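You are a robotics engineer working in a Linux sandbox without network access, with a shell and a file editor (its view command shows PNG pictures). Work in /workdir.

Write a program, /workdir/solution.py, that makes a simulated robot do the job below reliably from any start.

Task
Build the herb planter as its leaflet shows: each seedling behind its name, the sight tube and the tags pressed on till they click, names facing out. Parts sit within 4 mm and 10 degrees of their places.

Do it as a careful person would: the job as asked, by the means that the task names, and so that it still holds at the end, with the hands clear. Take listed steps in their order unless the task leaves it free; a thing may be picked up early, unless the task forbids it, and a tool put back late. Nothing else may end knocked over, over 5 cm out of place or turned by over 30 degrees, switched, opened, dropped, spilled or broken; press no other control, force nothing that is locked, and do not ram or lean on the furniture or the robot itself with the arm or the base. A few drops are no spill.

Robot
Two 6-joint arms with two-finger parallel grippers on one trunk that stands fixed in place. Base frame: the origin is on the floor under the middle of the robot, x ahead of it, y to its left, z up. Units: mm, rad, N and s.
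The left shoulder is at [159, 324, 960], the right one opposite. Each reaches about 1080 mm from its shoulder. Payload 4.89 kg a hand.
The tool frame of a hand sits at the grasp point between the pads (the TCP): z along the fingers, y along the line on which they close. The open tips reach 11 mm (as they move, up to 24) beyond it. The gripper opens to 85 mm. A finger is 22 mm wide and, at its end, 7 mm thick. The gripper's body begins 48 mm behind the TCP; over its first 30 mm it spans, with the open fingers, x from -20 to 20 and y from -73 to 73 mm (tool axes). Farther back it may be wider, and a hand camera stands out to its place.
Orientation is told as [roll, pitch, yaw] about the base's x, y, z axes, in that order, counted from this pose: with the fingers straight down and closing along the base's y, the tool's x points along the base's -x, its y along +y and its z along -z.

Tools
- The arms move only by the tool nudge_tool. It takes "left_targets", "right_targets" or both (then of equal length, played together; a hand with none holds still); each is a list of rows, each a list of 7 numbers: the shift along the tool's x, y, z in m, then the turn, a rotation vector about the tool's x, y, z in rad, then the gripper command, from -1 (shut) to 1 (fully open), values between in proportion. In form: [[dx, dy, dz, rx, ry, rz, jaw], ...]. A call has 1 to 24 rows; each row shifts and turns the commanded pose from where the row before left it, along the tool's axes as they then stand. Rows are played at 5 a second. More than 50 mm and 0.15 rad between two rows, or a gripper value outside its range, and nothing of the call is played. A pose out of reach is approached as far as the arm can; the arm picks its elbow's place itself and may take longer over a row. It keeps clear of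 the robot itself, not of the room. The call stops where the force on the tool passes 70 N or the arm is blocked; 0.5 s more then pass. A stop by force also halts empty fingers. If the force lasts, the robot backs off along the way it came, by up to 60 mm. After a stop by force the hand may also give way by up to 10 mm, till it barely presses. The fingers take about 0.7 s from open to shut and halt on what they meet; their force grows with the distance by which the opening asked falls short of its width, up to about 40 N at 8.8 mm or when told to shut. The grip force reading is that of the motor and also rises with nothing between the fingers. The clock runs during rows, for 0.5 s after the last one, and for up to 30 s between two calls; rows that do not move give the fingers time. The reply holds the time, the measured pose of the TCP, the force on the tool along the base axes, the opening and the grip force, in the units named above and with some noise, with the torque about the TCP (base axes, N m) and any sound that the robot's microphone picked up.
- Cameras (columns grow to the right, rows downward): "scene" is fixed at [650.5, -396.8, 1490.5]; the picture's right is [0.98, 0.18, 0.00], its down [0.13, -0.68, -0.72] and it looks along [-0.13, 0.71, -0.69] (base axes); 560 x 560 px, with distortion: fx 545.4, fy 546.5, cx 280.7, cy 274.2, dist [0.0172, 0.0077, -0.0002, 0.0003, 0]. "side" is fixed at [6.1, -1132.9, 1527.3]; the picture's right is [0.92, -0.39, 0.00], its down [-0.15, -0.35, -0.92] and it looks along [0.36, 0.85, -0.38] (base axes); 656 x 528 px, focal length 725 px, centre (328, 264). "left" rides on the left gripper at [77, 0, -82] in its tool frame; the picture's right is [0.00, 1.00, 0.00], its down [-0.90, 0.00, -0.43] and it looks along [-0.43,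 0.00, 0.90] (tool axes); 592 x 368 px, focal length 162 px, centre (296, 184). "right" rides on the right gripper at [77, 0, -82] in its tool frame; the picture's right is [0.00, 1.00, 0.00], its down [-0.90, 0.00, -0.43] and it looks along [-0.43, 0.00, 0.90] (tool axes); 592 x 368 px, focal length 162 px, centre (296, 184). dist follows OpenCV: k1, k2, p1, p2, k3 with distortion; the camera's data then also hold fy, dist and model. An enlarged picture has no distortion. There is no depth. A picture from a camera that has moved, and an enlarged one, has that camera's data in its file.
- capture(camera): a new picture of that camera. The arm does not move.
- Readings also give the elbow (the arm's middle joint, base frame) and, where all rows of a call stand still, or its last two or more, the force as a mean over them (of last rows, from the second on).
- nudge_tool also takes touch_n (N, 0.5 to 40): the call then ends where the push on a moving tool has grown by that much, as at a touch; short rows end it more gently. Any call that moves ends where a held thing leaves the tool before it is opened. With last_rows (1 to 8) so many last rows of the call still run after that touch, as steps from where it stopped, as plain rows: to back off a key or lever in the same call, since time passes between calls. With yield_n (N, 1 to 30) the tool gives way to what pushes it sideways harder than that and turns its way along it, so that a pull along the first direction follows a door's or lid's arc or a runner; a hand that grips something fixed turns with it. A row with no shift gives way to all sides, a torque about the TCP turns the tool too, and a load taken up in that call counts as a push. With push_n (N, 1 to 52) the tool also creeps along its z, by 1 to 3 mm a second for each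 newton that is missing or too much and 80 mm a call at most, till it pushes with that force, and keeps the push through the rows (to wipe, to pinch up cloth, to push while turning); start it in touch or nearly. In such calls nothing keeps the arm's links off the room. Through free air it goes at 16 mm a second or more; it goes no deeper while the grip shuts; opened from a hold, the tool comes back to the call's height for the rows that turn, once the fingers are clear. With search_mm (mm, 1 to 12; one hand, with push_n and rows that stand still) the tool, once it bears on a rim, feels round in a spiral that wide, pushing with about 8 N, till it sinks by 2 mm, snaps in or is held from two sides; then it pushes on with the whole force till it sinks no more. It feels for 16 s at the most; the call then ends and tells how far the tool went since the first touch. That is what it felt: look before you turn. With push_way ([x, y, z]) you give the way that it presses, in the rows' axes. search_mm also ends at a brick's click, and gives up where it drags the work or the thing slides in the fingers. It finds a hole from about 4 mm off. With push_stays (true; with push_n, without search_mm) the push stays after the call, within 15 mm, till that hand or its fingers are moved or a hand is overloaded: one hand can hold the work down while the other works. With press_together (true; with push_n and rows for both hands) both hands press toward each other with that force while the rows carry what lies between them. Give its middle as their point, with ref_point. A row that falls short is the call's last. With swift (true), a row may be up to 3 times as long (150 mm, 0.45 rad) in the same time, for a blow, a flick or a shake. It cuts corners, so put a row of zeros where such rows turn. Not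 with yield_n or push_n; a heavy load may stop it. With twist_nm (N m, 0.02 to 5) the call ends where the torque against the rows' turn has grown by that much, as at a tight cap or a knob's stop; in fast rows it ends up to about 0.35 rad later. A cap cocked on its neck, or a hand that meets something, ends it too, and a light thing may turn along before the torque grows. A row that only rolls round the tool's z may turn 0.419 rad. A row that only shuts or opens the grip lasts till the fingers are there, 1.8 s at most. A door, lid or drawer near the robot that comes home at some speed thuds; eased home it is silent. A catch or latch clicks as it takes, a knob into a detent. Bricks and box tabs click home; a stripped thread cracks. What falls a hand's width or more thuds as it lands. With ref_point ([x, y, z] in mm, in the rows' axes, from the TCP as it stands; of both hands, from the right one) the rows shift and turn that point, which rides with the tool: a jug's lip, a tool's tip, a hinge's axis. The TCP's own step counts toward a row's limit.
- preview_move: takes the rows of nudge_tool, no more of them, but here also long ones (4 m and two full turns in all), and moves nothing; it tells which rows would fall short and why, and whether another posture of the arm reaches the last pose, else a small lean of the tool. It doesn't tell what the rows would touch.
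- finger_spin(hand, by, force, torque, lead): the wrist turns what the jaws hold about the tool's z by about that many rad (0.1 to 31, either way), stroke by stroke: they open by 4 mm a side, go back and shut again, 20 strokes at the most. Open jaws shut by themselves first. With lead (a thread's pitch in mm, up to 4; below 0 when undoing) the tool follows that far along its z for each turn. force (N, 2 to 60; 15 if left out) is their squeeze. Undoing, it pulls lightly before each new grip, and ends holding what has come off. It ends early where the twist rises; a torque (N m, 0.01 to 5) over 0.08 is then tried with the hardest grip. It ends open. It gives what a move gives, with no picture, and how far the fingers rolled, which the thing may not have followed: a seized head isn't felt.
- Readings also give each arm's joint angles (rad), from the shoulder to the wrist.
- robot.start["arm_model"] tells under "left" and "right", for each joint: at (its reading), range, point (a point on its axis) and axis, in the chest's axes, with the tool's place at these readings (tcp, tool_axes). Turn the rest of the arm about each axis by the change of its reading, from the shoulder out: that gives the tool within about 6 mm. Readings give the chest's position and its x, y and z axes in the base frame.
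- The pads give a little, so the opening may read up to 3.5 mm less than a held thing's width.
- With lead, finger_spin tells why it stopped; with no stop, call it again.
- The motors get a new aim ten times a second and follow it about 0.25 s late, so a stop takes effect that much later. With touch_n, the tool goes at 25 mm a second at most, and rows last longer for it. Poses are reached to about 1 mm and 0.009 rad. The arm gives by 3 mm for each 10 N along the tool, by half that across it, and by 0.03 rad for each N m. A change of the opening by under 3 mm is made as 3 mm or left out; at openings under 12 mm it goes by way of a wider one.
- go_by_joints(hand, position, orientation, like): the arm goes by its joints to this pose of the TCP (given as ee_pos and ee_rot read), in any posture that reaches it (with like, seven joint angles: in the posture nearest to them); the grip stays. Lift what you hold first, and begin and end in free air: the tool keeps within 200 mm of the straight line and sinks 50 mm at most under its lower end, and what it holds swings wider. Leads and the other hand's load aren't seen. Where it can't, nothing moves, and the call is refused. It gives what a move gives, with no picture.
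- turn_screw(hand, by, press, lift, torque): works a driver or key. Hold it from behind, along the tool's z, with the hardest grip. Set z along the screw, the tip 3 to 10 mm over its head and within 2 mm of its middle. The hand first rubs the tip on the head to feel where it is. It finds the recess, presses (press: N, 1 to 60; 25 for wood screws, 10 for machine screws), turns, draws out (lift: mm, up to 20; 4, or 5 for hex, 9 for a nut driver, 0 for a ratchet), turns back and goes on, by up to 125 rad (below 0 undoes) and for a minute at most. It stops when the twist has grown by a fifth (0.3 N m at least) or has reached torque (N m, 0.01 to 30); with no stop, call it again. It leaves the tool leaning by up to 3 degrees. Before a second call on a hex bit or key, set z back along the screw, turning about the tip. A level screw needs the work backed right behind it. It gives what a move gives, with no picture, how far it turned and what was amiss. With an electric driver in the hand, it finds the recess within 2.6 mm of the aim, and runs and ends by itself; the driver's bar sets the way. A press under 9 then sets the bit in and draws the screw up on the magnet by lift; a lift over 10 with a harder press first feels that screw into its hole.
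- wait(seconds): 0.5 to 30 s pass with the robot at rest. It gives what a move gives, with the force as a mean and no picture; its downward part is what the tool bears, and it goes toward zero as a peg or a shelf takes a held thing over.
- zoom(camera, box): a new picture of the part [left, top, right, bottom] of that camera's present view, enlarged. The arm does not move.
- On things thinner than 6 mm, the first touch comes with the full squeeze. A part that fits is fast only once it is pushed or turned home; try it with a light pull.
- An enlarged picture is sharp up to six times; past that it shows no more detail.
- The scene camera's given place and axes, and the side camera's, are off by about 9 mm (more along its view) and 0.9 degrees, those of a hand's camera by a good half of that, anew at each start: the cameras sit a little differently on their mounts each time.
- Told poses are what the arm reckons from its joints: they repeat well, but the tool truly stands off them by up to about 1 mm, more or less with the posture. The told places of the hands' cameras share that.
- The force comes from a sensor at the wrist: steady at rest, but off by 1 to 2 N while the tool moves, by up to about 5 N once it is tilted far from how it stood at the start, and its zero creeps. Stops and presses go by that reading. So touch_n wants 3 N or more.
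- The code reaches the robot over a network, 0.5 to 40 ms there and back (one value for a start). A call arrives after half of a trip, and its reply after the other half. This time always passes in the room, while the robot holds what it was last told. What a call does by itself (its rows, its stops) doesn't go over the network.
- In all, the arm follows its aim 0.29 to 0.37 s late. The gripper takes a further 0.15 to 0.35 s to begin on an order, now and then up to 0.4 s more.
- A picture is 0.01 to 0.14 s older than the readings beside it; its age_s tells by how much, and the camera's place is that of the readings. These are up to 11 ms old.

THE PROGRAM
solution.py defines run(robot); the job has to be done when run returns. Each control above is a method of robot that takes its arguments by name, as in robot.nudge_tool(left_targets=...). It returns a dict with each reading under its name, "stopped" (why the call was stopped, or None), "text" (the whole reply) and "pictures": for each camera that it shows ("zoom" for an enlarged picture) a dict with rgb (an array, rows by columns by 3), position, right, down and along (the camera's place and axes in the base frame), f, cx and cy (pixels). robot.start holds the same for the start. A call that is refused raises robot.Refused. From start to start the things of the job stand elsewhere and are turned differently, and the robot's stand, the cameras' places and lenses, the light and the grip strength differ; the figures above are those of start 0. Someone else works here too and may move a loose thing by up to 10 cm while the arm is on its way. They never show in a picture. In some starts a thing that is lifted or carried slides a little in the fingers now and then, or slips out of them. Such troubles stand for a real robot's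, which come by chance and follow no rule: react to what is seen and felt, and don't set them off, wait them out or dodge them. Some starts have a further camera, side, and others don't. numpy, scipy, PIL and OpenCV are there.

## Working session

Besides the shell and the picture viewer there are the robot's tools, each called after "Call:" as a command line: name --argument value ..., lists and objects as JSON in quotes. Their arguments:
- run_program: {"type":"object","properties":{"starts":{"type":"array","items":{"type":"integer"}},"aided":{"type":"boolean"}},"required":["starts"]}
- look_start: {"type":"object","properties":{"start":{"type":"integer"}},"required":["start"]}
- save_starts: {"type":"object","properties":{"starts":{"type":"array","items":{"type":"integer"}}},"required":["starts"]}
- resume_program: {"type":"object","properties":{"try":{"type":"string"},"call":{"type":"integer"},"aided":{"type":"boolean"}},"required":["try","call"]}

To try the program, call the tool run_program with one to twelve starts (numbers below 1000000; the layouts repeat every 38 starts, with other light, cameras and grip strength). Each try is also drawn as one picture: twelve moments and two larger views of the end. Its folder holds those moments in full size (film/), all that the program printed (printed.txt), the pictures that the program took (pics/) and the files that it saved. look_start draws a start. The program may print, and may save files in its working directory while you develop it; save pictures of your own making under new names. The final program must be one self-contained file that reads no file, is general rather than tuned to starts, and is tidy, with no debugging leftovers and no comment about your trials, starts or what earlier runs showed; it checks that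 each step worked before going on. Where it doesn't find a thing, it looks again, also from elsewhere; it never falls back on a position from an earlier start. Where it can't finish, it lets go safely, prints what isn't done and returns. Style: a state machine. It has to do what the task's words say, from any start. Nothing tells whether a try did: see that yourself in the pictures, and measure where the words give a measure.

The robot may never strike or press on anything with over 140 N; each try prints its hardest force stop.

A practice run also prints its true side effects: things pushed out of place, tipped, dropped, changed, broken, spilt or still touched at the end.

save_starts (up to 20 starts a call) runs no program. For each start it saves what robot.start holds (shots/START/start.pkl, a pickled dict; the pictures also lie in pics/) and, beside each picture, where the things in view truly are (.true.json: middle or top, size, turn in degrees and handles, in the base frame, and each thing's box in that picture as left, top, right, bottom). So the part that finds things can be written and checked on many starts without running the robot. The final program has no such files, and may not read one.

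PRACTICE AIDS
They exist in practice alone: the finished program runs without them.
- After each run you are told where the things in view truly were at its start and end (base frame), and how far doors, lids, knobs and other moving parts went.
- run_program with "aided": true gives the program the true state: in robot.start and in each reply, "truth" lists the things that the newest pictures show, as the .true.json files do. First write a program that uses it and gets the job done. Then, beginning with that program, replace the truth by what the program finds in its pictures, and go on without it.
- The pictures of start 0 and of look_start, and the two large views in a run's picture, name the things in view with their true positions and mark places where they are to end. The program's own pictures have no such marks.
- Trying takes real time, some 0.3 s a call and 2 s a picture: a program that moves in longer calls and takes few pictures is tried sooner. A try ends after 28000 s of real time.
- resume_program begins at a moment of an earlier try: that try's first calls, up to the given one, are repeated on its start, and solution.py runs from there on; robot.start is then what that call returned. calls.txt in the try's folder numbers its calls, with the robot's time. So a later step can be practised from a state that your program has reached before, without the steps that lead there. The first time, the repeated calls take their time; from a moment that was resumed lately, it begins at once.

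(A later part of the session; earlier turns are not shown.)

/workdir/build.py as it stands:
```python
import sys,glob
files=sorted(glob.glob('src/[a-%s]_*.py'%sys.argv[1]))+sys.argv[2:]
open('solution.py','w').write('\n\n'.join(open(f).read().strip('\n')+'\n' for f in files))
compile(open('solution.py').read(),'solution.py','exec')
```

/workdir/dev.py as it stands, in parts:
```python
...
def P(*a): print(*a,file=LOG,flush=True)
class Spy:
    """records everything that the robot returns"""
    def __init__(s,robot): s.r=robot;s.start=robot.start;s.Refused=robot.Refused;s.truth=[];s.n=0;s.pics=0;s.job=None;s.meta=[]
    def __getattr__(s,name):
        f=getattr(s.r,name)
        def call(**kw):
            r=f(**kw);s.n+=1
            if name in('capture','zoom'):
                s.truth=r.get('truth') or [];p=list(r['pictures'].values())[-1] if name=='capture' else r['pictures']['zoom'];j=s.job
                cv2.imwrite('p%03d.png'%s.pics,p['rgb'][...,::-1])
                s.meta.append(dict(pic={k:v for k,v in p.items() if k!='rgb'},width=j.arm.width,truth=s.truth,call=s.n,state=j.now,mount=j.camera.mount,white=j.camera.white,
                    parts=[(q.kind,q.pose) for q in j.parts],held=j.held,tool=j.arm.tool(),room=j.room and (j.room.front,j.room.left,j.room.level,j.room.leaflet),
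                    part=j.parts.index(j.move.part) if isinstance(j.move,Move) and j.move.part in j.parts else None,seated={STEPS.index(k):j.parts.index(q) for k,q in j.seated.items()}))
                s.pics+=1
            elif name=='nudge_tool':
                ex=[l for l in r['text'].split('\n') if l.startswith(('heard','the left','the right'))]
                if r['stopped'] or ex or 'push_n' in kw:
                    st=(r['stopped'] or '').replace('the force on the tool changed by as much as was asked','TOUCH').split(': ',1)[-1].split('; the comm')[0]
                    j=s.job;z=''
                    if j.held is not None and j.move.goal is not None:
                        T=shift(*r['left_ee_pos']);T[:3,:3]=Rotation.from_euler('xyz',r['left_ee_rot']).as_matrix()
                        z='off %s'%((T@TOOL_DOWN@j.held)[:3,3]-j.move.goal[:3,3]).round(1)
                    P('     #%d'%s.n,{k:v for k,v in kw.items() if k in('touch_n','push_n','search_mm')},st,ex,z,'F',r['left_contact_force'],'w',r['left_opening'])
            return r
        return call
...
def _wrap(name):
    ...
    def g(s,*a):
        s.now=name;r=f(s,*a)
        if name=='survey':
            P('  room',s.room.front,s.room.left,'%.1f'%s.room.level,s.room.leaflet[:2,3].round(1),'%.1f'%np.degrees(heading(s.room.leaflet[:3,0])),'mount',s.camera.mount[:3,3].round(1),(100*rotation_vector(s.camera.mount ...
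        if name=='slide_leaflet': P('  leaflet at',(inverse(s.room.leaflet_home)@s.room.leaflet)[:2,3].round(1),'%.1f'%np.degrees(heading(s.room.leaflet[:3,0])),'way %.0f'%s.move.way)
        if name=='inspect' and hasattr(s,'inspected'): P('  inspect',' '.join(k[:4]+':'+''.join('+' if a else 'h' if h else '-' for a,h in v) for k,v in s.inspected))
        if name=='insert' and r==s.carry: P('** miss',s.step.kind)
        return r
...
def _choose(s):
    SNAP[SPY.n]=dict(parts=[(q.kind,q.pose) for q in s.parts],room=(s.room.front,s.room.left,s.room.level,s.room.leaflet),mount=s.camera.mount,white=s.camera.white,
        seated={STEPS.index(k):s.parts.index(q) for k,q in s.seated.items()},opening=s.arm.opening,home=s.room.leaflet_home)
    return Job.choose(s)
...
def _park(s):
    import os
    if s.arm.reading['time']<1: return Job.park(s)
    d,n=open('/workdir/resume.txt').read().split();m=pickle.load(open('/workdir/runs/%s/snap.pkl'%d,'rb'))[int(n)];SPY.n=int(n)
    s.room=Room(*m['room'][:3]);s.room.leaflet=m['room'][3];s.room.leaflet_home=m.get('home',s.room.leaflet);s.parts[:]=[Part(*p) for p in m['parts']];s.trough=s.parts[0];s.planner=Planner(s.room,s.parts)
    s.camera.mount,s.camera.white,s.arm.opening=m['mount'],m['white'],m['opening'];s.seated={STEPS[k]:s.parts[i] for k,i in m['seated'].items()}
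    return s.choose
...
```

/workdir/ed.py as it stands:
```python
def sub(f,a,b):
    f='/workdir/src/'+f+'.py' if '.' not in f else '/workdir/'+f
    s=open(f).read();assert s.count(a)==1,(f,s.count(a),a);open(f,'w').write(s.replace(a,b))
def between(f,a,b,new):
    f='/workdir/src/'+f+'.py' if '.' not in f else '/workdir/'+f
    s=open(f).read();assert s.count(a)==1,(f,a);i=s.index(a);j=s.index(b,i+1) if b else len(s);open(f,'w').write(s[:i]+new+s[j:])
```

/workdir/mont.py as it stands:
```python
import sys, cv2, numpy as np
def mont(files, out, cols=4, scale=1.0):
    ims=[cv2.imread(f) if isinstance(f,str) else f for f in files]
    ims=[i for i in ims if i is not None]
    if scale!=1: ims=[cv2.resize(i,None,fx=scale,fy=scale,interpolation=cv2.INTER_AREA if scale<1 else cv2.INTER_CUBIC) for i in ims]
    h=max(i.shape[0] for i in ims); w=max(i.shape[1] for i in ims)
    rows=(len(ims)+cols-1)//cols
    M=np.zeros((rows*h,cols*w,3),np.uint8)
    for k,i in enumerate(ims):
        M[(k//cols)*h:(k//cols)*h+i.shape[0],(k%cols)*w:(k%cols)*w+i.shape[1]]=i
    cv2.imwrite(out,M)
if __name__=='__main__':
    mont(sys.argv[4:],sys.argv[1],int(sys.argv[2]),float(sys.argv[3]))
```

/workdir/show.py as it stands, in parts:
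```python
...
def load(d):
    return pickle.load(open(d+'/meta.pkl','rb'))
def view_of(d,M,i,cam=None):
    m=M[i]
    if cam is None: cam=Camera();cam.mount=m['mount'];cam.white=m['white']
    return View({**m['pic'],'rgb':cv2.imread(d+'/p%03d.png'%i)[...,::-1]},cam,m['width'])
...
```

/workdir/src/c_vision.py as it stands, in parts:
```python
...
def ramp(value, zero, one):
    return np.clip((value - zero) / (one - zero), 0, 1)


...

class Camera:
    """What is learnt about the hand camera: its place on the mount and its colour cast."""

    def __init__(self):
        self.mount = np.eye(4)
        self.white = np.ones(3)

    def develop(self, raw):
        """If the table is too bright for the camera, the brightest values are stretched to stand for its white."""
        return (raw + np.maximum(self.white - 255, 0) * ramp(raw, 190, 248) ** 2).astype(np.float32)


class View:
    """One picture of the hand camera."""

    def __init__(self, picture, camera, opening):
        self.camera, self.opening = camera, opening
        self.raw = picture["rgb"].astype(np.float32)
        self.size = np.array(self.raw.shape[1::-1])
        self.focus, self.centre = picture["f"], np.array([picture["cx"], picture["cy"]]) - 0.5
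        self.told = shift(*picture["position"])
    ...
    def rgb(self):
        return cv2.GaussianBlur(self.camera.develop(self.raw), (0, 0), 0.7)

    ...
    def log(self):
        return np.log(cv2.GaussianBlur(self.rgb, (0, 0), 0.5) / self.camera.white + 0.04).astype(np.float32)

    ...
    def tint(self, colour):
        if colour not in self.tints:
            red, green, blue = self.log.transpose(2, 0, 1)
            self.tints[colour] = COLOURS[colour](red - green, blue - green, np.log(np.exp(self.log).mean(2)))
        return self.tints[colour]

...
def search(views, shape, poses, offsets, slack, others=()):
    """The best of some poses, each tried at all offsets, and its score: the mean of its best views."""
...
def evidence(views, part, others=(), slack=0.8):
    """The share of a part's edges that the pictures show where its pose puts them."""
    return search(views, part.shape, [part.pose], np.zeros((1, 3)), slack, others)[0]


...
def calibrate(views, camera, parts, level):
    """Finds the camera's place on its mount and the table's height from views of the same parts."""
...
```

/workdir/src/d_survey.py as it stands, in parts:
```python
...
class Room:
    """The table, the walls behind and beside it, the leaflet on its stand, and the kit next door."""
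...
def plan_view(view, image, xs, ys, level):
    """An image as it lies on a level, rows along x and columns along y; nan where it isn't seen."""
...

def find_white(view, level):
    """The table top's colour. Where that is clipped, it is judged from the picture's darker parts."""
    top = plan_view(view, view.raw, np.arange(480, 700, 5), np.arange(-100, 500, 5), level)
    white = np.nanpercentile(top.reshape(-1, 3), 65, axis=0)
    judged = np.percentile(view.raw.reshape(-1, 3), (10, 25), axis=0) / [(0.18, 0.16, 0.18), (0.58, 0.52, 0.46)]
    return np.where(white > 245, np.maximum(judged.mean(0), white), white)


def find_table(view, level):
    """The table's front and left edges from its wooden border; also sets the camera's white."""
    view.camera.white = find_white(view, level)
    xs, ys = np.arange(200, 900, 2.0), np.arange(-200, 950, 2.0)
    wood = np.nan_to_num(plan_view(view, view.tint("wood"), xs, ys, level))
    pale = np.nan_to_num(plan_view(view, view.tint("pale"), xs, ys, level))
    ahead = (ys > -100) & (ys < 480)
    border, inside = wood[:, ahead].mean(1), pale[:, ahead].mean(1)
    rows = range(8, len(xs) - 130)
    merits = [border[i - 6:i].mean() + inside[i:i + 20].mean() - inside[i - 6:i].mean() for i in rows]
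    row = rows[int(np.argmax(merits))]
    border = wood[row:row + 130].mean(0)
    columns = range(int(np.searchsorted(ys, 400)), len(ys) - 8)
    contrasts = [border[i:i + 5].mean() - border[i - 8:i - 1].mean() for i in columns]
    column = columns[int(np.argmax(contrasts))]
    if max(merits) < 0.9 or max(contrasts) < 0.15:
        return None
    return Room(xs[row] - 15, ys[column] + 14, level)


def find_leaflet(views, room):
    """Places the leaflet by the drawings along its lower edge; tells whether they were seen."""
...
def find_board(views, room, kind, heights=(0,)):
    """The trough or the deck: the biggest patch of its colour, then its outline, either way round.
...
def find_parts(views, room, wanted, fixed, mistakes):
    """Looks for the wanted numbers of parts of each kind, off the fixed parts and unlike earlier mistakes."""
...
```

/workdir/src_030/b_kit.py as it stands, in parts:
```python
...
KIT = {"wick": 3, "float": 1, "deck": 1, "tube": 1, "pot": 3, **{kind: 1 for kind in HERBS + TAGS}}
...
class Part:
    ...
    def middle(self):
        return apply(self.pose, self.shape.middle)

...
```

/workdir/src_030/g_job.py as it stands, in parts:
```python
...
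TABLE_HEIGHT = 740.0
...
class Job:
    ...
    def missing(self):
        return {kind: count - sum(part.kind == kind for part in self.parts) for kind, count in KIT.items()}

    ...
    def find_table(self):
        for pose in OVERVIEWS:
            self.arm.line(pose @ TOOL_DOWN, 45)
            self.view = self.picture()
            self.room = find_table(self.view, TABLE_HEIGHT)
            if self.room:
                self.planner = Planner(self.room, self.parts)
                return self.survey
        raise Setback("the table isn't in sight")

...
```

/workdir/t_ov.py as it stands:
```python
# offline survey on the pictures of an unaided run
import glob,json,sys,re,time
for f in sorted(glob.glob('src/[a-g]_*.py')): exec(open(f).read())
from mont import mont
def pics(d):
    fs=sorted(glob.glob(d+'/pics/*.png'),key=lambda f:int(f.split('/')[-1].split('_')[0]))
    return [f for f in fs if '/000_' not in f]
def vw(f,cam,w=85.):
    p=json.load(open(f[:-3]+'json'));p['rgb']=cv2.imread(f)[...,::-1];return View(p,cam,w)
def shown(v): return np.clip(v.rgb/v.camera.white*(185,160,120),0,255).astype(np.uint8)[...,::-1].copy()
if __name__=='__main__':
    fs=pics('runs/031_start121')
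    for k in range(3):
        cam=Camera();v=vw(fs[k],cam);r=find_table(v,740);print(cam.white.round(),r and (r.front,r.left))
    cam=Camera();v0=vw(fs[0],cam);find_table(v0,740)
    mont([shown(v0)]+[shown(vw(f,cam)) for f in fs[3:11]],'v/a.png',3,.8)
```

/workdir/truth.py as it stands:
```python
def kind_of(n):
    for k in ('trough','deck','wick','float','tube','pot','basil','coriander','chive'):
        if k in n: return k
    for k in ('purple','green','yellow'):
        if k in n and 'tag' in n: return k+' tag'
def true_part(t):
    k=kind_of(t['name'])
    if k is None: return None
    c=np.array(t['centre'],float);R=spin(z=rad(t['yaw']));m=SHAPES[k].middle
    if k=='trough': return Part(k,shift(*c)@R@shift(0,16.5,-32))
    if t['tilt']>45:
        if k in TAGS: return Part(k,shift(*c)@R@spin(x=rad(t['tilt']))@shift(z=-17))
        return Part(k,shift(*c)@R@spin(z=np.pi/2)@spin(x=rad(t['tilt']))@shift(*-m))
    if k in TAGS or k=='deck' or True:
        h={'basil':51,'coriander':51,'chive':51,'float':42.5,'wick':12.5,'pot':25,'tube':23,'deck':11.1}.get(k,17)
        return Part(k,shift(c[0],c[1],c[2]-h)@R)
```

View /workdir/v/a.png

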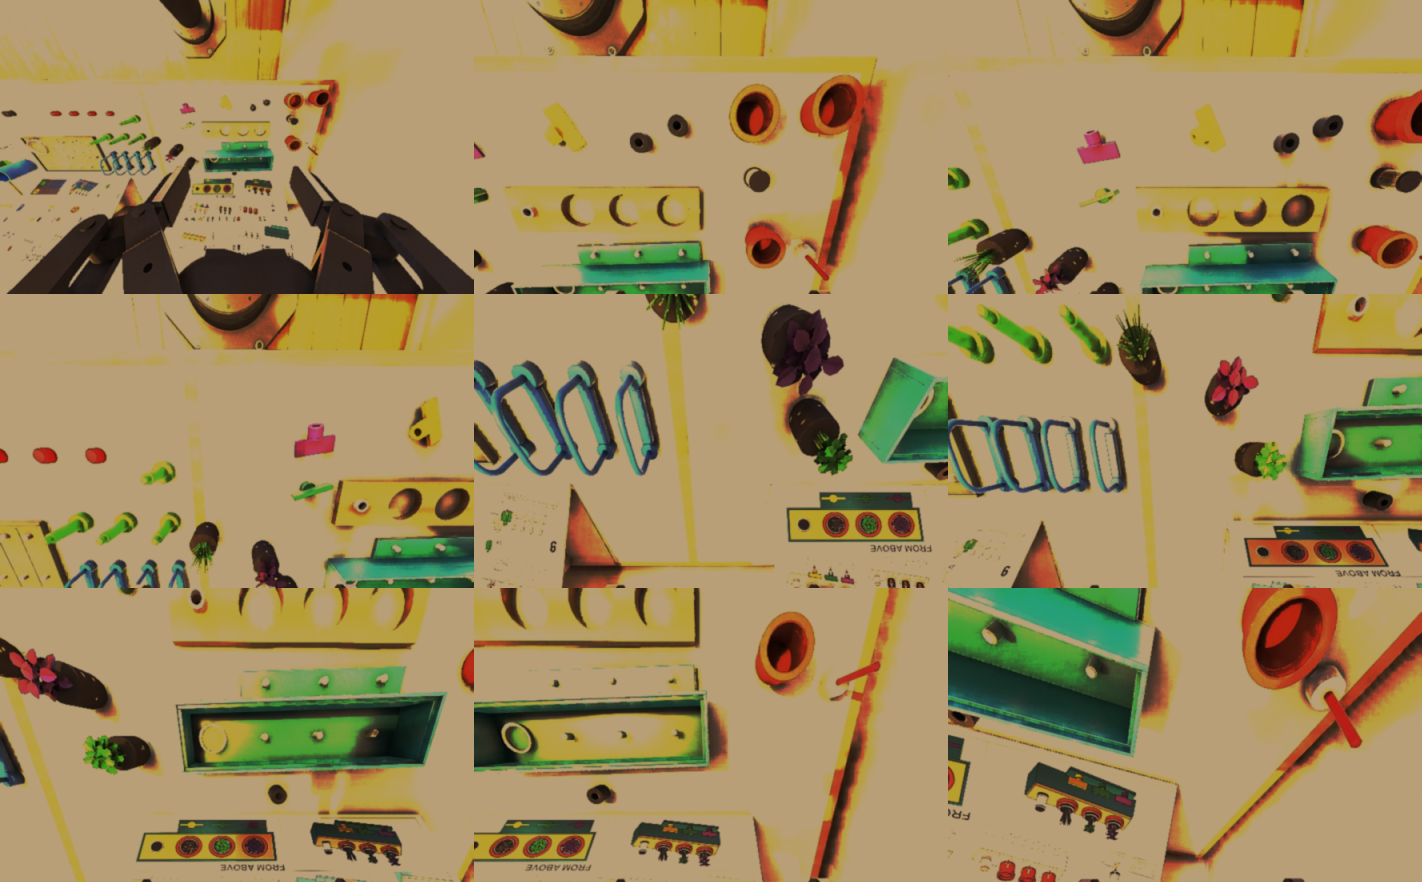

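```bash
cd /workdir && cat > t_ov2.py <<'E'
exec(open('t_ov.py').read().split("if __name__")[0])
from multiprocessing import Pool
TR={'deck':[(569,295)],'trough':[(689,305)],'wick':[(485,356),(763,289),(467,403)],'pot':[(615,516),(459,487),(451,571)],'basil':[(644,62)],'coriander':[(708,103)],'chive':[(614,-23)],'float':[(636,585)],
'purple tag':[(489,120)],'green tag':[(549,120)],'yellow tag':[(472,257)],'tube':[(526,499)]}
fs=pics('runs/031_start121')
def trial(par):
    gl,k,gb,warm=par
    def develop(s,raw):
        v=np.log(np.maximum(raw,2)/255);R,G,B=v.transpose(2,0,1)
        l=np.log(np.exp(v).mean(2))
        r=R-G+k*np.maximum(G-B,0)*ramp(raw[...,0],235,250);b=(B-G)*gb
        c=np.exp(np.stack([r-warm*ramp(raw[...,0],250,200),0*r,b+2*warm*ramp(raw[...,0],250,200)],-1));c*=(np.exp(gl*l)/c.mean(2))[...,None]
        return (255*c).astype(np.float32)
    Camera.develop=develop
    globals()['find_white']=lambda v,l:np.full(3,254.)
    out=[str(par)]
    rooms=[]
    for i in range(3):
        cam=Camera();v0=vw(fs[i],cam);r=find_table(v0,740);rooms.append(r and (int(r.front),int(r.left)))
    out.append(str(rooms))
    room=Room(375,642,740)
    for first in (3,16):
        cam=Camera();cam.white=np.full(3,254.)
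        views=[vw(f,cam) for f in fs[first:first+8]];around=[vw(f,cam) for f in fs[first+8:first+13]]
        tr,dk=(find_board(views,room,k_) for k_ in('trough','deck'))
        if not(tr and dk): out.append('no board %s %s'%(bool(tr),bool(dk)));continue
        level,share=calibrate(around+views,cam,[tr,dk],740);room2=Room(375,642,level)
        lf=find_leaflet(views,room2)
        ps=find_parts(views,room2,{k_:c for k_,c in KIT.items() if k_!='deck'},[tr,dk],[])
        out.append('\n   lev %.1f share %.2f leaf %s mount %s '%(level,share,lf,cam.mount[:3,3].round(1))+' '.join('%s:%.2f%s'%(p.kind[:4],p.score,'' if min(np.hypot(*(p.middle[:2]-t)) for t in TR[p.kind])<6 else '!') for p in sorted([tr,dk]+ps,key=lambda p:p.kind)))
    return ' '.join(out)
if __name__=='__main__':
    with Pool(2) as p:
        for l in p.imap(trial,eval(sys.argv[1])): print(l,flush=True)
E
time python3 t_ov2.py "[(1,0,1,0),(1.8,0,1,0),(1.8,.35,1.3,0),(1.8,.35,1.3,.08)]"
```

```text
(1, 0, 1, 0) [None, None, (373, 644)] 
   lev 739.6 share 0.44 leaf True mount [-2.6  6.4  7.1] basi:0.69 chiv:0.70 cori:0.80 deck:0.99 floa:0.67 gree:0.43 pot:0.56 pot:0.50 purp:0.54 trou:1.30 wick:0.64 yell:0.72 
   lev 734.4 share 0.49 leaf True mount [-3.2  4.2 13.2] basi:0.70 chiv:0.75 cori:0.86 deck:1.04 floa:0.59 gree:0.52 pot:0.60 pot:0.58 pot:0.51 purp:0.60 trou:1.40 wick:0.71 yell:0.77
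(1.8, 0, 1, 0) [None, None, (373, 644)] 
   lev 739.6 share 0.51 leaf True mount [-3.   6.2  7.7] basi:0.92 chiv:0.92 cori:0.95 deck:1.05 floa:0.70 gree:0.48 pot:0.58 purp:0.63 trou:1.44 tube:0.79 wick:0.92 wick:0.83 wick:0.78 yell:0.79 
   lev 734.7 share 0.55 leaf True mount [-3.4  4.2 13.3] basi:0.92 chiv:0.93 cori:0.80 deck:1.09 floa:0.60 gree:0.54 pot:0.60 pot:0.56 pot:0.54 purp:0.68 trou:1.53 tube:0.84 wick:0.92 wick:0.88 wick:0.84 yell:0.83
(1.8, 0.35, 1.3, 0) [None, None, (377, 630)] 
   lev 739.7 share 0.51 leaf True mount [-2.8  6.5  7.2] basi:0.92 chiv:0.90 cori:0.94 deck:1.15 floa:0.55 gree:0.48 pot:0.67 pot:0.63 pot:0.58 purp:0.65 trou:1.38 tube:0.79 wick:0.92 wick:0.83 wick:0.77 yell:0.85 
   lev 740.4 share 0.66 leaf True mount [-3.6  6.5  8.3] basi:0.95 chiv:0.93 cori:0.97 deck:1.23 floa:0.60 gree:0.57 pot:0.69 pot:0.67 pot:0.63 purp:0.73 trou:1.48 tube:0.84 wick:0.93 wick:0.88 wick:0.84 yell:0.87
(1.8, 0.35, 1.3, 0.08) [None, None, (377, 632)] 
   lev 740.2 share 0.62 leaf True mount [-3.5  6.1  8.3] basi:0.94 chiv:0.92 cori:0.97 deck:1.30 floa:0.59 gree:0.55 pot:0.68 pot:0.63 pot:0.58 purp:0.68 trou:1.50 tube:0.77 wick:0.92 wick:0.82 wick:0.77 yell:0.82 
   lev 740.4 share 0.66 leaf True mount [-3.6  6.6  8.3] basi:0.95 chiv:0.93 cori:0.97 deck:1.32 floa:0.64 gree:0.57 pot:0.67 pot:0.67 pot:0.62 purp:0.73 trou:1.58 tube:0.84 wick:0.93 wick:0.88 wick:0.84 yell:0.87
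real	4m31.144s
user	8m45.963s
sys	0m0.419s
```

```bash
cd /workdir && grep -a "room" runs/028_start83/log.txt | head -2; python3 - <<'E'
import pickle
M=pickle.load(open('/workdir/runs/028_start83/meta.pkl','rb'))
print([(t['name'],t['centre']) for t in M[1]['truth'] if 'pot' in t['name']])
E
cat > t_ov3.py <<'E'
exec(open('t_ov2.py').read().split("def trial")[0])
import pickle,os
from scipy.optimize import minimize
JUDGED=np.array([500.,480,360])
def make(p):
    lo,k,gb,kg,wr,wb,e=p
    def develop(s,raw):
        raw=np.maximum(raw,2);R,G,B=raw.transpose(2,0,1)
        t=ramp(raw.min(2),lo*100,250)[...,None]
        W=255*(np.exp(e)*np.exp([wr,0,wb]))**(1-t)
        warm=np.maximum(G/B,1)
        c=np.stack([R*warm**(k*ramp(R,235,250)),G*warm**(kg*ramp(G,235,250)*ramp(R,235,250)),B*warm**(-gb*ramp(R,235,250))],-1)
        return (255*c/W).astype(np.float32)
    return develop
P0=np.array([.6,.5,.2,.1,.05,-.28,.63])
def setup():
    Camera.develop=make(P0);cam=Camera();cam.white=np.full(3,254.);room=Room(375,635,740)
    views=[vw(f,cam) for f in fs[16:24]];around=[vw(f,cam) for f in fs[24:29]]
    tr,dk=(find_board(views,room,k_) for k_ in('trough','deck'))
    level,share=calibrate(around+views,cam,[tr,dk],740);room.level=level
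    ps=find_parts(views,room,{k_:c for k_,c in KIT.items() if k_!='deck'},[tr,dk],[])
    print(level,share,cam.mount[:3,3],[(p.kind,round(float(p.score),2),p.middle.round()) for p in [tr,dk]+ps])
    pickle.dump((cam.mount,[(p.kind,p.pose) for p in [tr,dk]+ps]),open('v/ov.pkl','wb'))
if not os.path.exists('v/ov.pkl'): setup()
mount,ps=pickle.load(open('v/ov.pkl','rb'));ps=[Part(*p) for p in ps]
RAW=[(json.load(open(f[:-3]+'json')),cv2.imread(f)[...,::-1]) for f in fs[16:24]]
def scores(p):
    Camera.develop=make(p);cam=Camera();cam.white=np.full(3,254.);cam.mount=mount
    views=[View({**j,'rgb':im},cam,85.) for j,im in RAW]
    return [(search(views,q.shape,[q.pose],np.zeros((1,3)),1.6 if q.shape.extent<100 else 5)[0],evidence(views,q,ps[:2] if q.shape.extent<100 else ())) for q in ps]
def cost(p):
    s=np.array(scores(p)).mean(1);return np.mean(np.maximum(0.85-s,0)**2)
def show(p): print(np.round(p,2),'%.4f'%cost(p),' '.join('%s:%.2f/%.2f'%(q.kind[:4],*s) for q,s in zip(ps,scores(p))),flush=True)
if __name__=='__main__':
    t=time.time();show(P0);print(time.time()-t)
    r=minimize(cost,P0,method='Nelder-Mead',options=dict(maxfev=160,initial_simplex=np.vstack([P0,P0+np.diag([.5,.25,.25,.2,.08,.1,.15])])))
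    show(r.x)
E
time python3 t_ov3.py
```

```text
  room 383.0 634.0 740.4 [796.6 295.3] -0.1 mount [ 0.4 -5.7 -3.9] [-0.57 -0.04  0.36] missing []
[('herb pot', [615.0, 516.0, 765.0]), ('herb pot', [459.0, 487.0, 765.0]), ('herb pot', [451.0, 571.0, 765.0])]
740.3801707387316 0.6608369768894441 [-3.59304658  6.57659196  8.28479073] [('trough', 1.55, array([689., 305., 772.])), ('deck', 1.42, array([568., 295., 747.])), ('coriander', 0.96, array([708., 104., 768.])), ('basil', 0.92, array([644.,  63., 768.])), ('wick', 0.91, array([762., 289., 753.])), ('chive', 0.91, array([614., -22., 768.])), ('float', 0.87, array([636., 585., 783.])), ('wick', 0.83, array([467., 402., 753.])), ('tube', 0.8, array([526., 499., 763.])), ('wick', 0.79, array([484., 356., 753.])), ('purple tag', 0.76, array([488., 121., 749.])), ('pot', 0.73, array([614., 516., 765.])), ('pot', 0.72, array([451., 571., 765.])), ('pot', 0.64, array([459., 487., 765.])), ('yellow tag', 0.62, array([471., 257., 749.])), ('green tag', 0.5, array([549., 120., 757.]))]
[ 0.6   0.5   0.2   0.1   0.05 -0.28  0.63] 0.0248 trou:0.72/0.77 deck:0.70/0.79 cori:0.91/1.00 basi:0.90/0.94 wick:0.86/0.98 chiv:0.85/0.96 floa:0.87/0.85 wick:0.74/0.95 tube:0.71/0.89 wick:0.66/0.93 purp:0.73/0.84 pot:0.57/0.92 pot:0.45/0.68 pot:0.34/0.76 yell:0.49/0.72 gree:0.32/0.67
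1.7199108600616455
[-0.1   0.95 -0.13  0.48  0.12 -0.17  1.18] 0.0095 trou:0.73/0.80 deck:0.62/0.75 cori:0.88/1.00 basi:0.92/0.94 wick:0.85/0.99 chiv:0.85/0.96 floa:0.85/0.86 wick:0.87/0.96 tube:0.81/0.90 wick:0.79/0.94 purp:0.65/0.82 pot:0.88/0.98 pot:0.68/0.80 pot:0.73/0.87 yell:0.73/0.84 gree:0.41/0.70
real	2m56.485s
user	2m54.518s
sys	0m1.973s
```

```bash
cd /workdir && python3 - <<'E'
from ed import *
between('c_vision','class Camera:','class View:','''class Camera:
    """What is learnt about the hand camera: its place on the mount, its colour cast and its exposure."""

    def __init__(self):
        self.mount = np.eye(4)
        self.white = np.ones(3)     # how the table top shows
        self.excess = np.ones(3)    # how many times too bright for the camera it is

    def develop(self, raw):
        """Gives an overexposed picture back the depth of its dark parts and the warmth of its clipped ones."""
        level, clipped = np.maximum(raw, 2) / self.white, ramp(raw, 235, 250)
        warmth = np.maximum(level[..., 1:2] / level[..., 2:], 1) ** (clipped[..., :1] * clipped * (0.95, 0.45, 0))
        depth = self.excess ** (1.3 * np.maximum(1 - level.min(2, keepdims=True), 0))
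        return (raw * warmth ** ramp(self.excess[0], 1, 2.2) / depth).astype(np.float32)


''')
between('d_survey','def find_white','    xs, ys = np.arange(200, 900','''def find_white(view, level):
    """Sets the camera's white from the table top; how far that is clipped shows in the picture's darkest parts."""
    top = plan_view(view, view.raw, np.arange(480, 700, 5), np.arange(-100, 500, 5), level)
    white = view.camera.white = np.nanpercentile(top.reshape(-1, 3), 65, axis=0)
    darkest = np.percentile(view.raw.reshape(-1, 3), 10, axis=0) / white
    view.camera.excess = np.where(white > 245, np.maximum(darkest / (0.18, 0.165, 0.165), 1), 1)


def find_table(view, level):
    """The table's front and left edges, from its wooden border; or None."""
''')
sub('g_job','''            self.room = find_table(self.view, TABLE_HEIGHT)''','''            find_white(self.view, TABLE_HEIGHT)
            self.room = find_table(self.view, TABLE_HEIGHT)''')
E
cat > t_ov4.py <<'E'
exec(open('t_ov2.py').read().split("def trial")[0])
ims=[]
for i in range(3):
    cam=Camera();v=vw(fs[i],cam);find_white(v,740);r=find_table(v,740);print(cam.white,cam.excess.round(2),r and (r.front,r.left))
    xs, ys = np.arange(200, 900, 2.0), np.arange(-200, 950, 2.0)
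    ims+=[np.nan_to_num(plan_view(v,shown(v).astype(np.float32),xs,ys,740)).astype(np.uint8)]+[cv2.cvtColor((255*np.nan_to_num(plan_view(v,v.tint(c),xs,ys,740))).astype(np.uint8),cv2.COLOR_GRAY2BGR) for c in('wood','pale')]
mont(ims,'v/a.png',3,.8)
E
python3 t_ov4.py
```

```text
[254.64453 254.64946 253.64844] [2.49 2.38 2.03] (np.float64(367.0), np.float64(632.0))
[254.6003  254.58984 253.4375 ] [2.38 2.26 1.89] None
[254.56836 254.5625  253.1875 ] [2.18 2.07 1.72] (np.float64(375.0), np.float64(632.0))
```

View /workdir/v/a.png

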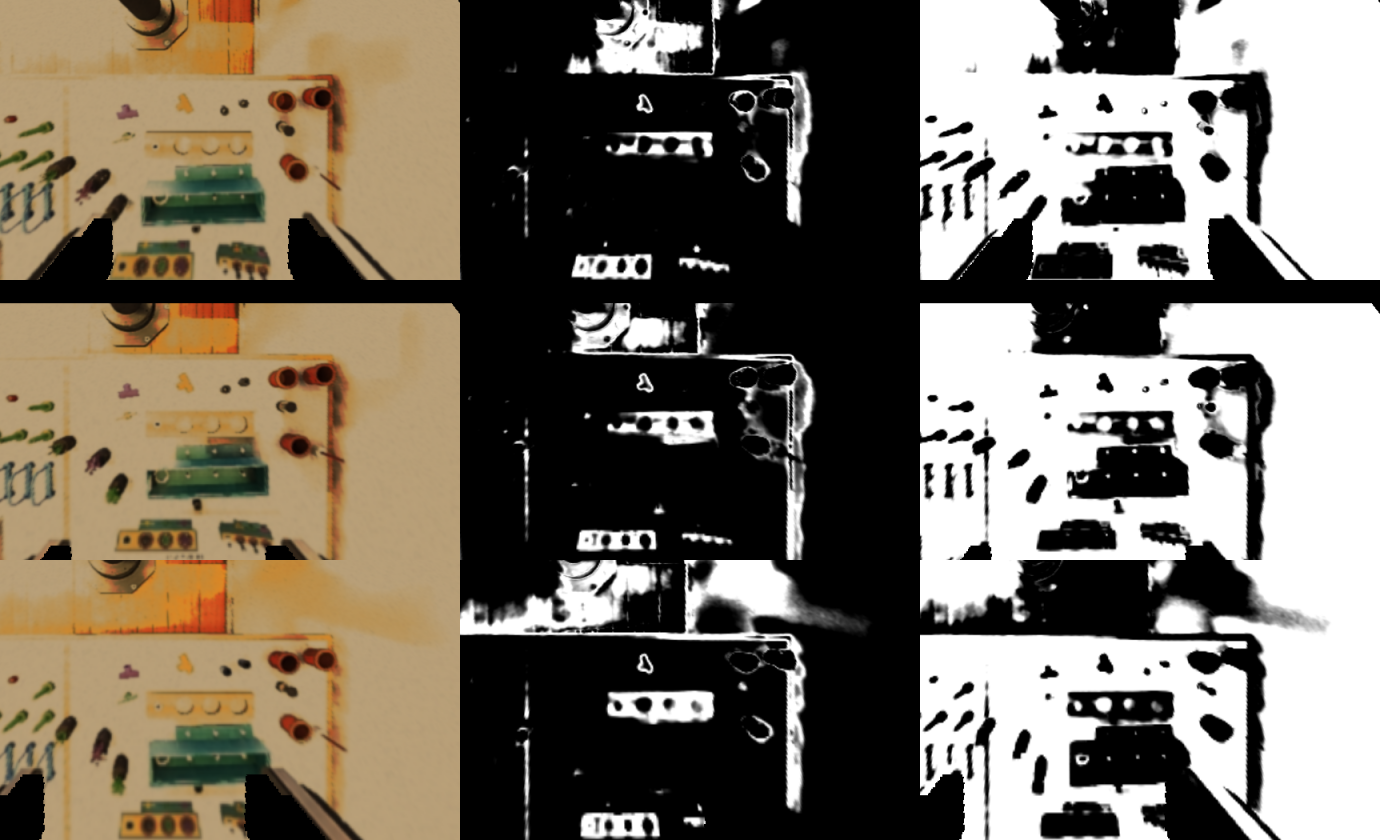

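```bash
cd /workdir && python3 - <<'E'
from ed import *
sub('dev.py',"white=j.camera.white,\n","white=j.camera.white,excess=j.camera.excess,\n")
sub('dev.py',"                cv2.imwrite('p%03d.png'%s.pics,p['rgb'][...,::-1])","                p['rgb']=EXPOSE(s,p['rgb']);cv2.imwrite('p%03d.png'%s.pics,p['rgb'][...,::-1])")
sub('dev.py',"class Spy:","EXPOSE=lambda s,rgb:rgb\nclass Spy:")
sub('dev.py',"mount=s.camera.mount,white=s.camera.white,\n","mount=s.camera.mount,white=s.camera.white,excess=s.camera.excess,\n")
sub('dev.py',"m['mount'],m['white'],m['opening'];","m['mount'],m['white'],m['opening'];s.camera.excess=m.get('excess',np.ones(3));")
sub('dev.py',"'missing',[k for k,v in s.missing.items() if v])","'missing',[k for k,v in s.missing.items() if v],'white',s.camera.white.round(),s.camera.excess.round(2))")
sub('show.py',"cam.white=m['white']","cam.white=m['white'];cam.excess=m.get('excess',np.ones(3))")
E
cat > bright.py <<'E'
def EXPOSE(s,rgb):
    import os,re
    if not hasattr(s,'gain'):
        im=s.start['pictures']['left']['rgb']
        s.gain=1 if (im>=253).mean()>.3 else (1.5,1.9,2.4)[int(abs(s.start['left_ee_pos'][0])*10)%3]
        P('  GAIN',s.gain)
    if s.gain==1: return rgb
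    return np.clip(s.gain*170*(rgb/170.)**(1-.12*(s.gain-1))+np.random.randn(*rgb.shape),0,255).astype(np.uint8)
E
python3 build.py g truth.py dev.py bright.py
```

```text
(no output)
```

Call:
run_program --starts '[121,120,116,94]' --aided true

```text
start 121: the program ran to its end; ended at 19 s after 25 calls; force stops 0; side effects: none; picture: runs/033_start121/film.png
truly, at the start (base frame, mm): planter trough middle [673.0, 305.0, 772.0], turned -88.0 degrees; planter deck middle [569.0, 295.0, 751.0], turned -90.0 degrees; felt wick middle [485.0, 356.0, 753.0], turned 10.0 degrees; herb pot middle [615.0, 516.0, 765.0], turned 107.0 degrees; basil seedling middle [644.0, 62.0, 791.0], turned 169.0 degrees; felt wick middle [763.0, 289.0, 753.0], turned 100.0 degrees; herb pot middle [459.0, 487.0, 765.0], turned 175.0 degrees; coriander seedling middle [708.0, 103.0, 791.0], turned -75.0 degrees; felt wick middle [467.0, 403.0, 753.0], turned -53.0 degrees; herb pot middle [451.0, 571.0, 765.0], turned 85.0 degrees; chive seedling middle [614.0, -23.0, 791.0], turned -81.0 degrees; water float middle [636.0, 585.0, 783.0], turned -22.0 degrees; purple name tag middle [489.0, 120.0, 748.0], turned 99.0 degrees; green name tag middle [549.0, 120.0, 757.0], turned -72.0 degrees; yellow name tag middle [472.0, 257.0, 748.0], turned -151.0 degrees; sight tube middle [526.0, 499.0, 763.0], turned -102.0 degrees
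truly, at the end (base frame, mm): planter trough middle [673.0, 305.0, 772.0], turned -88.0 degrees; planter deck middle [569.0, 295.0, 751.0], turned -90.0 degrees; felt wick middle [485.0, 356.0, 753.0], turned 10.0 degrees; herb pot middle [615.0, 516.0, 765.0], turned 107.0 degrees; basil seedling middle [644.0, 62.0, 791.0], turned 169.0 degrees; felt wick middle [763.0, 289.0, 753.0], turned 100.0 degrees; herb pot middle [459.0, 487.0, 765.0], turned 175.0 degrees; coriander seedling middle [708.0, 103.0, 791.0], turned -75.0 degrees; felt wick middle [467.0, 403.0, 753.0], turned -53.0 degrees; herb pot middle [451.0, 571.0, 765.0], turned 85.0 degrees; chive seedling middle [614.0, -23.0, 791.0], turned -81.0 degrees; water float middle [636.0, 585.0, 783.0], turned -22.0 degrees; purple name tag middle [489.0, 120.0, 748.0], turned 99.0 degrees; green name tag middle [549.0, 120.0, 757.0], turned -72.0 degrees; yellow name tag middle [472.0, 257.0, 748.0], turned -151.0 degrees; sight tube middle [526.0, 499.0, 763.0], turned -102.0 degrees
done 0 real 26 cpu 0

start 120: the program ran to its end; ended at 19 s after 25 calls; force stops 0; side effects: none; picture: runs/033_start120/film.png
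truly, at the start (base frame, mm): planter trough middle [757.0, 317.0, 772.0], turned -89.0 degrees; planter deck middle [598.0, 301.0, 751.0], turned -85.0 degrees; felt wick middle [578.0, 624.0, 753.0], turned -25.0 degrees; herb pot middle [745.0, 653.0, 765.0], turned 21.0 degrees; basil seedling middle [565.0, 45.0, 791.0], turned 37.0 degrees; felt wick middle [519.0, 523.0, 753.0], turned -46.0 degrees; herb pot middle [784.0, 558.0, 765.0], turned -110.0 degrees; coriander seedling middle [750.0, 134.0, 791.0], turned -76.0 degrees; felt wick middle [519.0, 631.0, 753.0], turned 16.0 degrees; herb pot middle [669.0, 506.0, 765.0], turned 39.0 degrees; chive seedling middle [822.0, 124.0, 791.0], turned 51.0 degrees; water float middle [573.0, 533.0, 783.0], turned 24.0 degrees; purple name tag middle [648.0, 118.0, 757.0], turned -83.0 degrees; green name tag middle [705.0, 60.0, 757.0], turned -95.0 degrees; yellow name tag middle [521.0, 300.0, 757.0], turned -110.0 degrees; sight tube middle [503.0, 429.0, 753.0], turned 83.0 degrees
truly, at the end (base frame, mm): planter trough middle [757.0, 317.0, 772.0], turned -89.0 degrees; planter deck middle [598.0, 301.0, 751.0], turned -85.0 degrees; felt wick middle [578.0, 624.0, 753.0], turned -25.0 degrees; herb pot middle [745.0, 653.0, 765.0], turned 21.0 degrees; basil seedling middle [565.0, 45.0, 791.0], turned 37.0 degrees; felt wick middle [519.0, 523.0, 753.0], turned -46.0 degrees; herb pot middle [784.0, 558.0, 765.0], turned -110.0 degrees; coriander seedling middle [750.0, 134.0, 791.0], turned -76.0 degrees; felt wick middle [519.0, 631.0, 753.0], turned 16.0 degrees; herb pot middle [669.0, 506.0, 765.0], turned 39.0 degrees; chive seedling middle [822.0, 124.0, 791.0], turned 51.0 degrees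; water float middle [573.0, 533.0, 783.0], turned 24.0 degrees; purple name tag middle [648.0, 118.0, 757.0], turned -83.0 degrees; green name tag middle [705.0, 60.0, 757.0], turned -95.0 degrees; yellow name tag middle [521.0, 300.0, 757.0], turned -110.0 degrees; sight tube middle [503.0, 429.0, 753.0], turned 83.0 degrees
done 0 real 26 cpu 0

start 116: the program ran to its end; ended at 20 s after 25 calls; force stops 0; side effects: none; picture: runs/033_start116/film.png
truly, at the start (base frame, mm): planter trough middle [665.0, 374.0, 772.0], turned -88.0 degrees; planter deck middle [517.0, 331.0, 751.0], turned -86.0 degrees; felt wick middle [412.0, 448.0, 753.0], turned -104.0 degrees; herb pot middle [572.0, 623.0, 765.0], turned -179.0 degrees; basil seedling middle [616.0, 151.0, 791.0], turned -103.0 degrees; felt wick middle [598.0, 562.0, 753.0], turned -25.0 degrees; herb pot middle [876.0, 626.0, 765.0], turned 86.0 degrees; coriander seedling middle [698.0, 193.0, 791.0], turned -70.0 degrees; felt wick middle [352.0, 185.0, 753.0], turned 152.0 degrees; herb pot middle [499.0, 512.0, 765.0], turned 10.0 degrees; chive seedling middle [771.0, 90.0, 791.0], turned 93.0 degrees; water float middle [397.0, 601.0, 783.0], turned 106.0 degrees; purple name tag middle [426.0, 214.0, 757.0], turned -78.0 degrees; green name tag middle [477.0, 101.0, 757.0], turned -65.0 degrees; yellow name tag middle [432.0, 279.0, 748.0], turned 20.0 degrees; sight tube middle [422.0, 522.0, 763.0], turned -102.0 degrees
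truly, at the end (base frame, mm): planter trough middle [665.0, 374.0, 772.0], turned -88.0 degrees; planter deck middle [517.0, 331.0, 751.0], turned -86.0 degrees; felt wick middle [412.0, 448.0, 753.0], turned -104.0 degrees; herb pot middle [572.0, 623.0, 765.0], turned -179.0 degrees; basil seedling middle [616.0, 151.0, 791.0], turned -103.0 degrees; felt wick middle [598.0, 562.0, 753.0], turned -25.0 degrees; herb pot middle [876.0, 626.0, 765.0], turned 86.0 degrees; coriander seedling middle [698.0, 193.0, 791.0], turned -70.0 degrees; felt wick middle [352.0, 185.0, 753.0], turned 152.0 degrees; herb pot middle [499.0, 512.0, 765.0], turned 10.0 degrees; chive seedling middle [771.0, 90.0, 791.0], turned 93.0 degrees; water float middle [397.0, 601.0, 783.0], turned 106.0 degrees; purple name tag middle [426.0, 214.0, 757.0], turned -78.0 degrees; green name tag middle [477.0, 101.0, 757.0], turned -65.0 degrees; yellow name tag middle [432.0, 279.0, 748.0], turned 20.0 degrees; sight tube middle [422.0, 522.0, 763.0], turned -102.0 degrees
done 0 real 27 cpu 0

start 94: the program ran to its end; ended at 19 s after 25 calls; force stops 0; side effects: none; picture: runs/033_start94/film.png
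truly, at the start (base frame, mm): planter trough middle [765.0, 358.0, 772.0], turned -92.0 degrees; planter deck middle [635.0, 326.0, 751.0], turned -93.0 degrees; felt wick middle [583.0, 613.0, 753.0], turned 172.0 degrees; herb pot middle [804.0, 621.0, 765.0], turned -13.0 degrees; basil seedling middle [716.0, 56.0, 791.0], turned -93.0 degrees; felt wick middle [484.0, 633.0, 753.0], turned -92.0 degrees; herb pot middle [794.0, 546.0, 765.0], turned -94.0 degrees; coriander seedling middle [765.0, 145.0, 791.0], turned -94.0 degrees; felt wick middle [672.0, 657.0, 753.0], turned -16.0 degrees; herb pot middle [709.0, 595.0, 765.0], turned 176.0 degrees; chive seedling middle [640.0, 62.0, 791.0], turned -83.0 degrees; water float middle [553.0, 400.0, 783.0], turned 2.0 degrees; purple name tag middle [551.0, 215.0, 748.0], turned 12.0 degrees; green name tag middle [552.0, 120.0, 748.0], turned 82.0 degrees; yellow name tag middle [524.0, 287.0, 748.0], turned 114.0 degrees; sight tube middle [513.0, 456.0, 753.0], turned 98.0 degrees
truly, at the end (base frame, mm): planter trough middle [765.0, 358.0, 772.0], turned -92.0 degrees; planter deck middle [635.0, 326.0, 751.0], turned -93.0 degrees; felt wick middle [583.0, 613.0, 753.0], turned 172.0 degrees; herb pot middle [804.0, 621.0, 765.0], turned -13.0 degrees; basil seedling middle [716.0, 56.0, 791.0], turned -93.0 degrees; felt wick middle [484.0, 633.0, 753.0], turned -92.0 degrees; herb pot middle [794.0, 546.0, 765.0], turned -94.0 degrees; coriander seedling middle [765.0, 145.0, 791.0], turned -94.0 degrees; felt wick middle [672.0, 657.0, 753.0], turned -16.0 degrees; herb pot middle [709.0, 595.0, 765.0], turned 176.0 degrees; chive seedling middle [640.0, 62.0, 791.0], turned -83.0 degrees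; water float middle [553.0, 400.0, 783.0], turned 2.0 degrees; purple name tag middle [551.0, 215.0, 748.0], turned 12.0 degrees; green name tag middle [552.0, 120.0, 748.0], turned 82.0 degrees; yellow name tag middle [524.0, 287.0, 748.0], turned 114.0 degrees; sight tube middle [513.0, 456.0, 753.0], turned 98.0 degrees
done 0 real 27 cpu 0
```

```bash
cd /workdir && head -20 runs/033_start121/log.txt
```

```text
** 6 s setback in find_table: unsupported operand type(s) for *: 'function' and 'int'
Traceback (most recent call last):
  File "solution.py", line 1676, in run
    state = state()
  File "solution.py", line 1833, in find_table
    self.view = self.picture()
                ~~~~~~~~~~~~^^
  File "solution.py", line 1747, in picture
    return View(self.robot.capture(camera="left")["pictures"]["left"], self.camera, self.arm.width)
                ~~~~~~~~~~~~~~~~~~^^^^^^^^^^^^^^^
  File "solution.py", line 2252, in call
    p['rgb']=EXPOSE(s,p['rgb']);cv2.imwrite('p%03d.png'%s.pics,p['rgb'][...,::-1])
             ~~~~~~^^^^^^^^^^^^
  File "solution.py", line 2364, in EXPOSE
    return np.clip(s.gain*170*(rgb/170.)**(1-.12*(s.gain-1))+np.random.randn(*rgb.shape),0,255).astype(np.uint8)
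                   ~~~~~~^~~~
TypeError: unsupported operand type(s) for *: 'function' and 'int'

** 8 s setback in find_table: unsupported operand type(s) for *: 'function' and 'int'
Traceback (most recent call last):
```

```bash
cd /workdir && sed -i "s/if not hasattr(s,'gain')/if 'gain' not in s.__dict__/" bright.py && python3 build.py g truth.py dev.py bright.py
```

```text
(no output)
```

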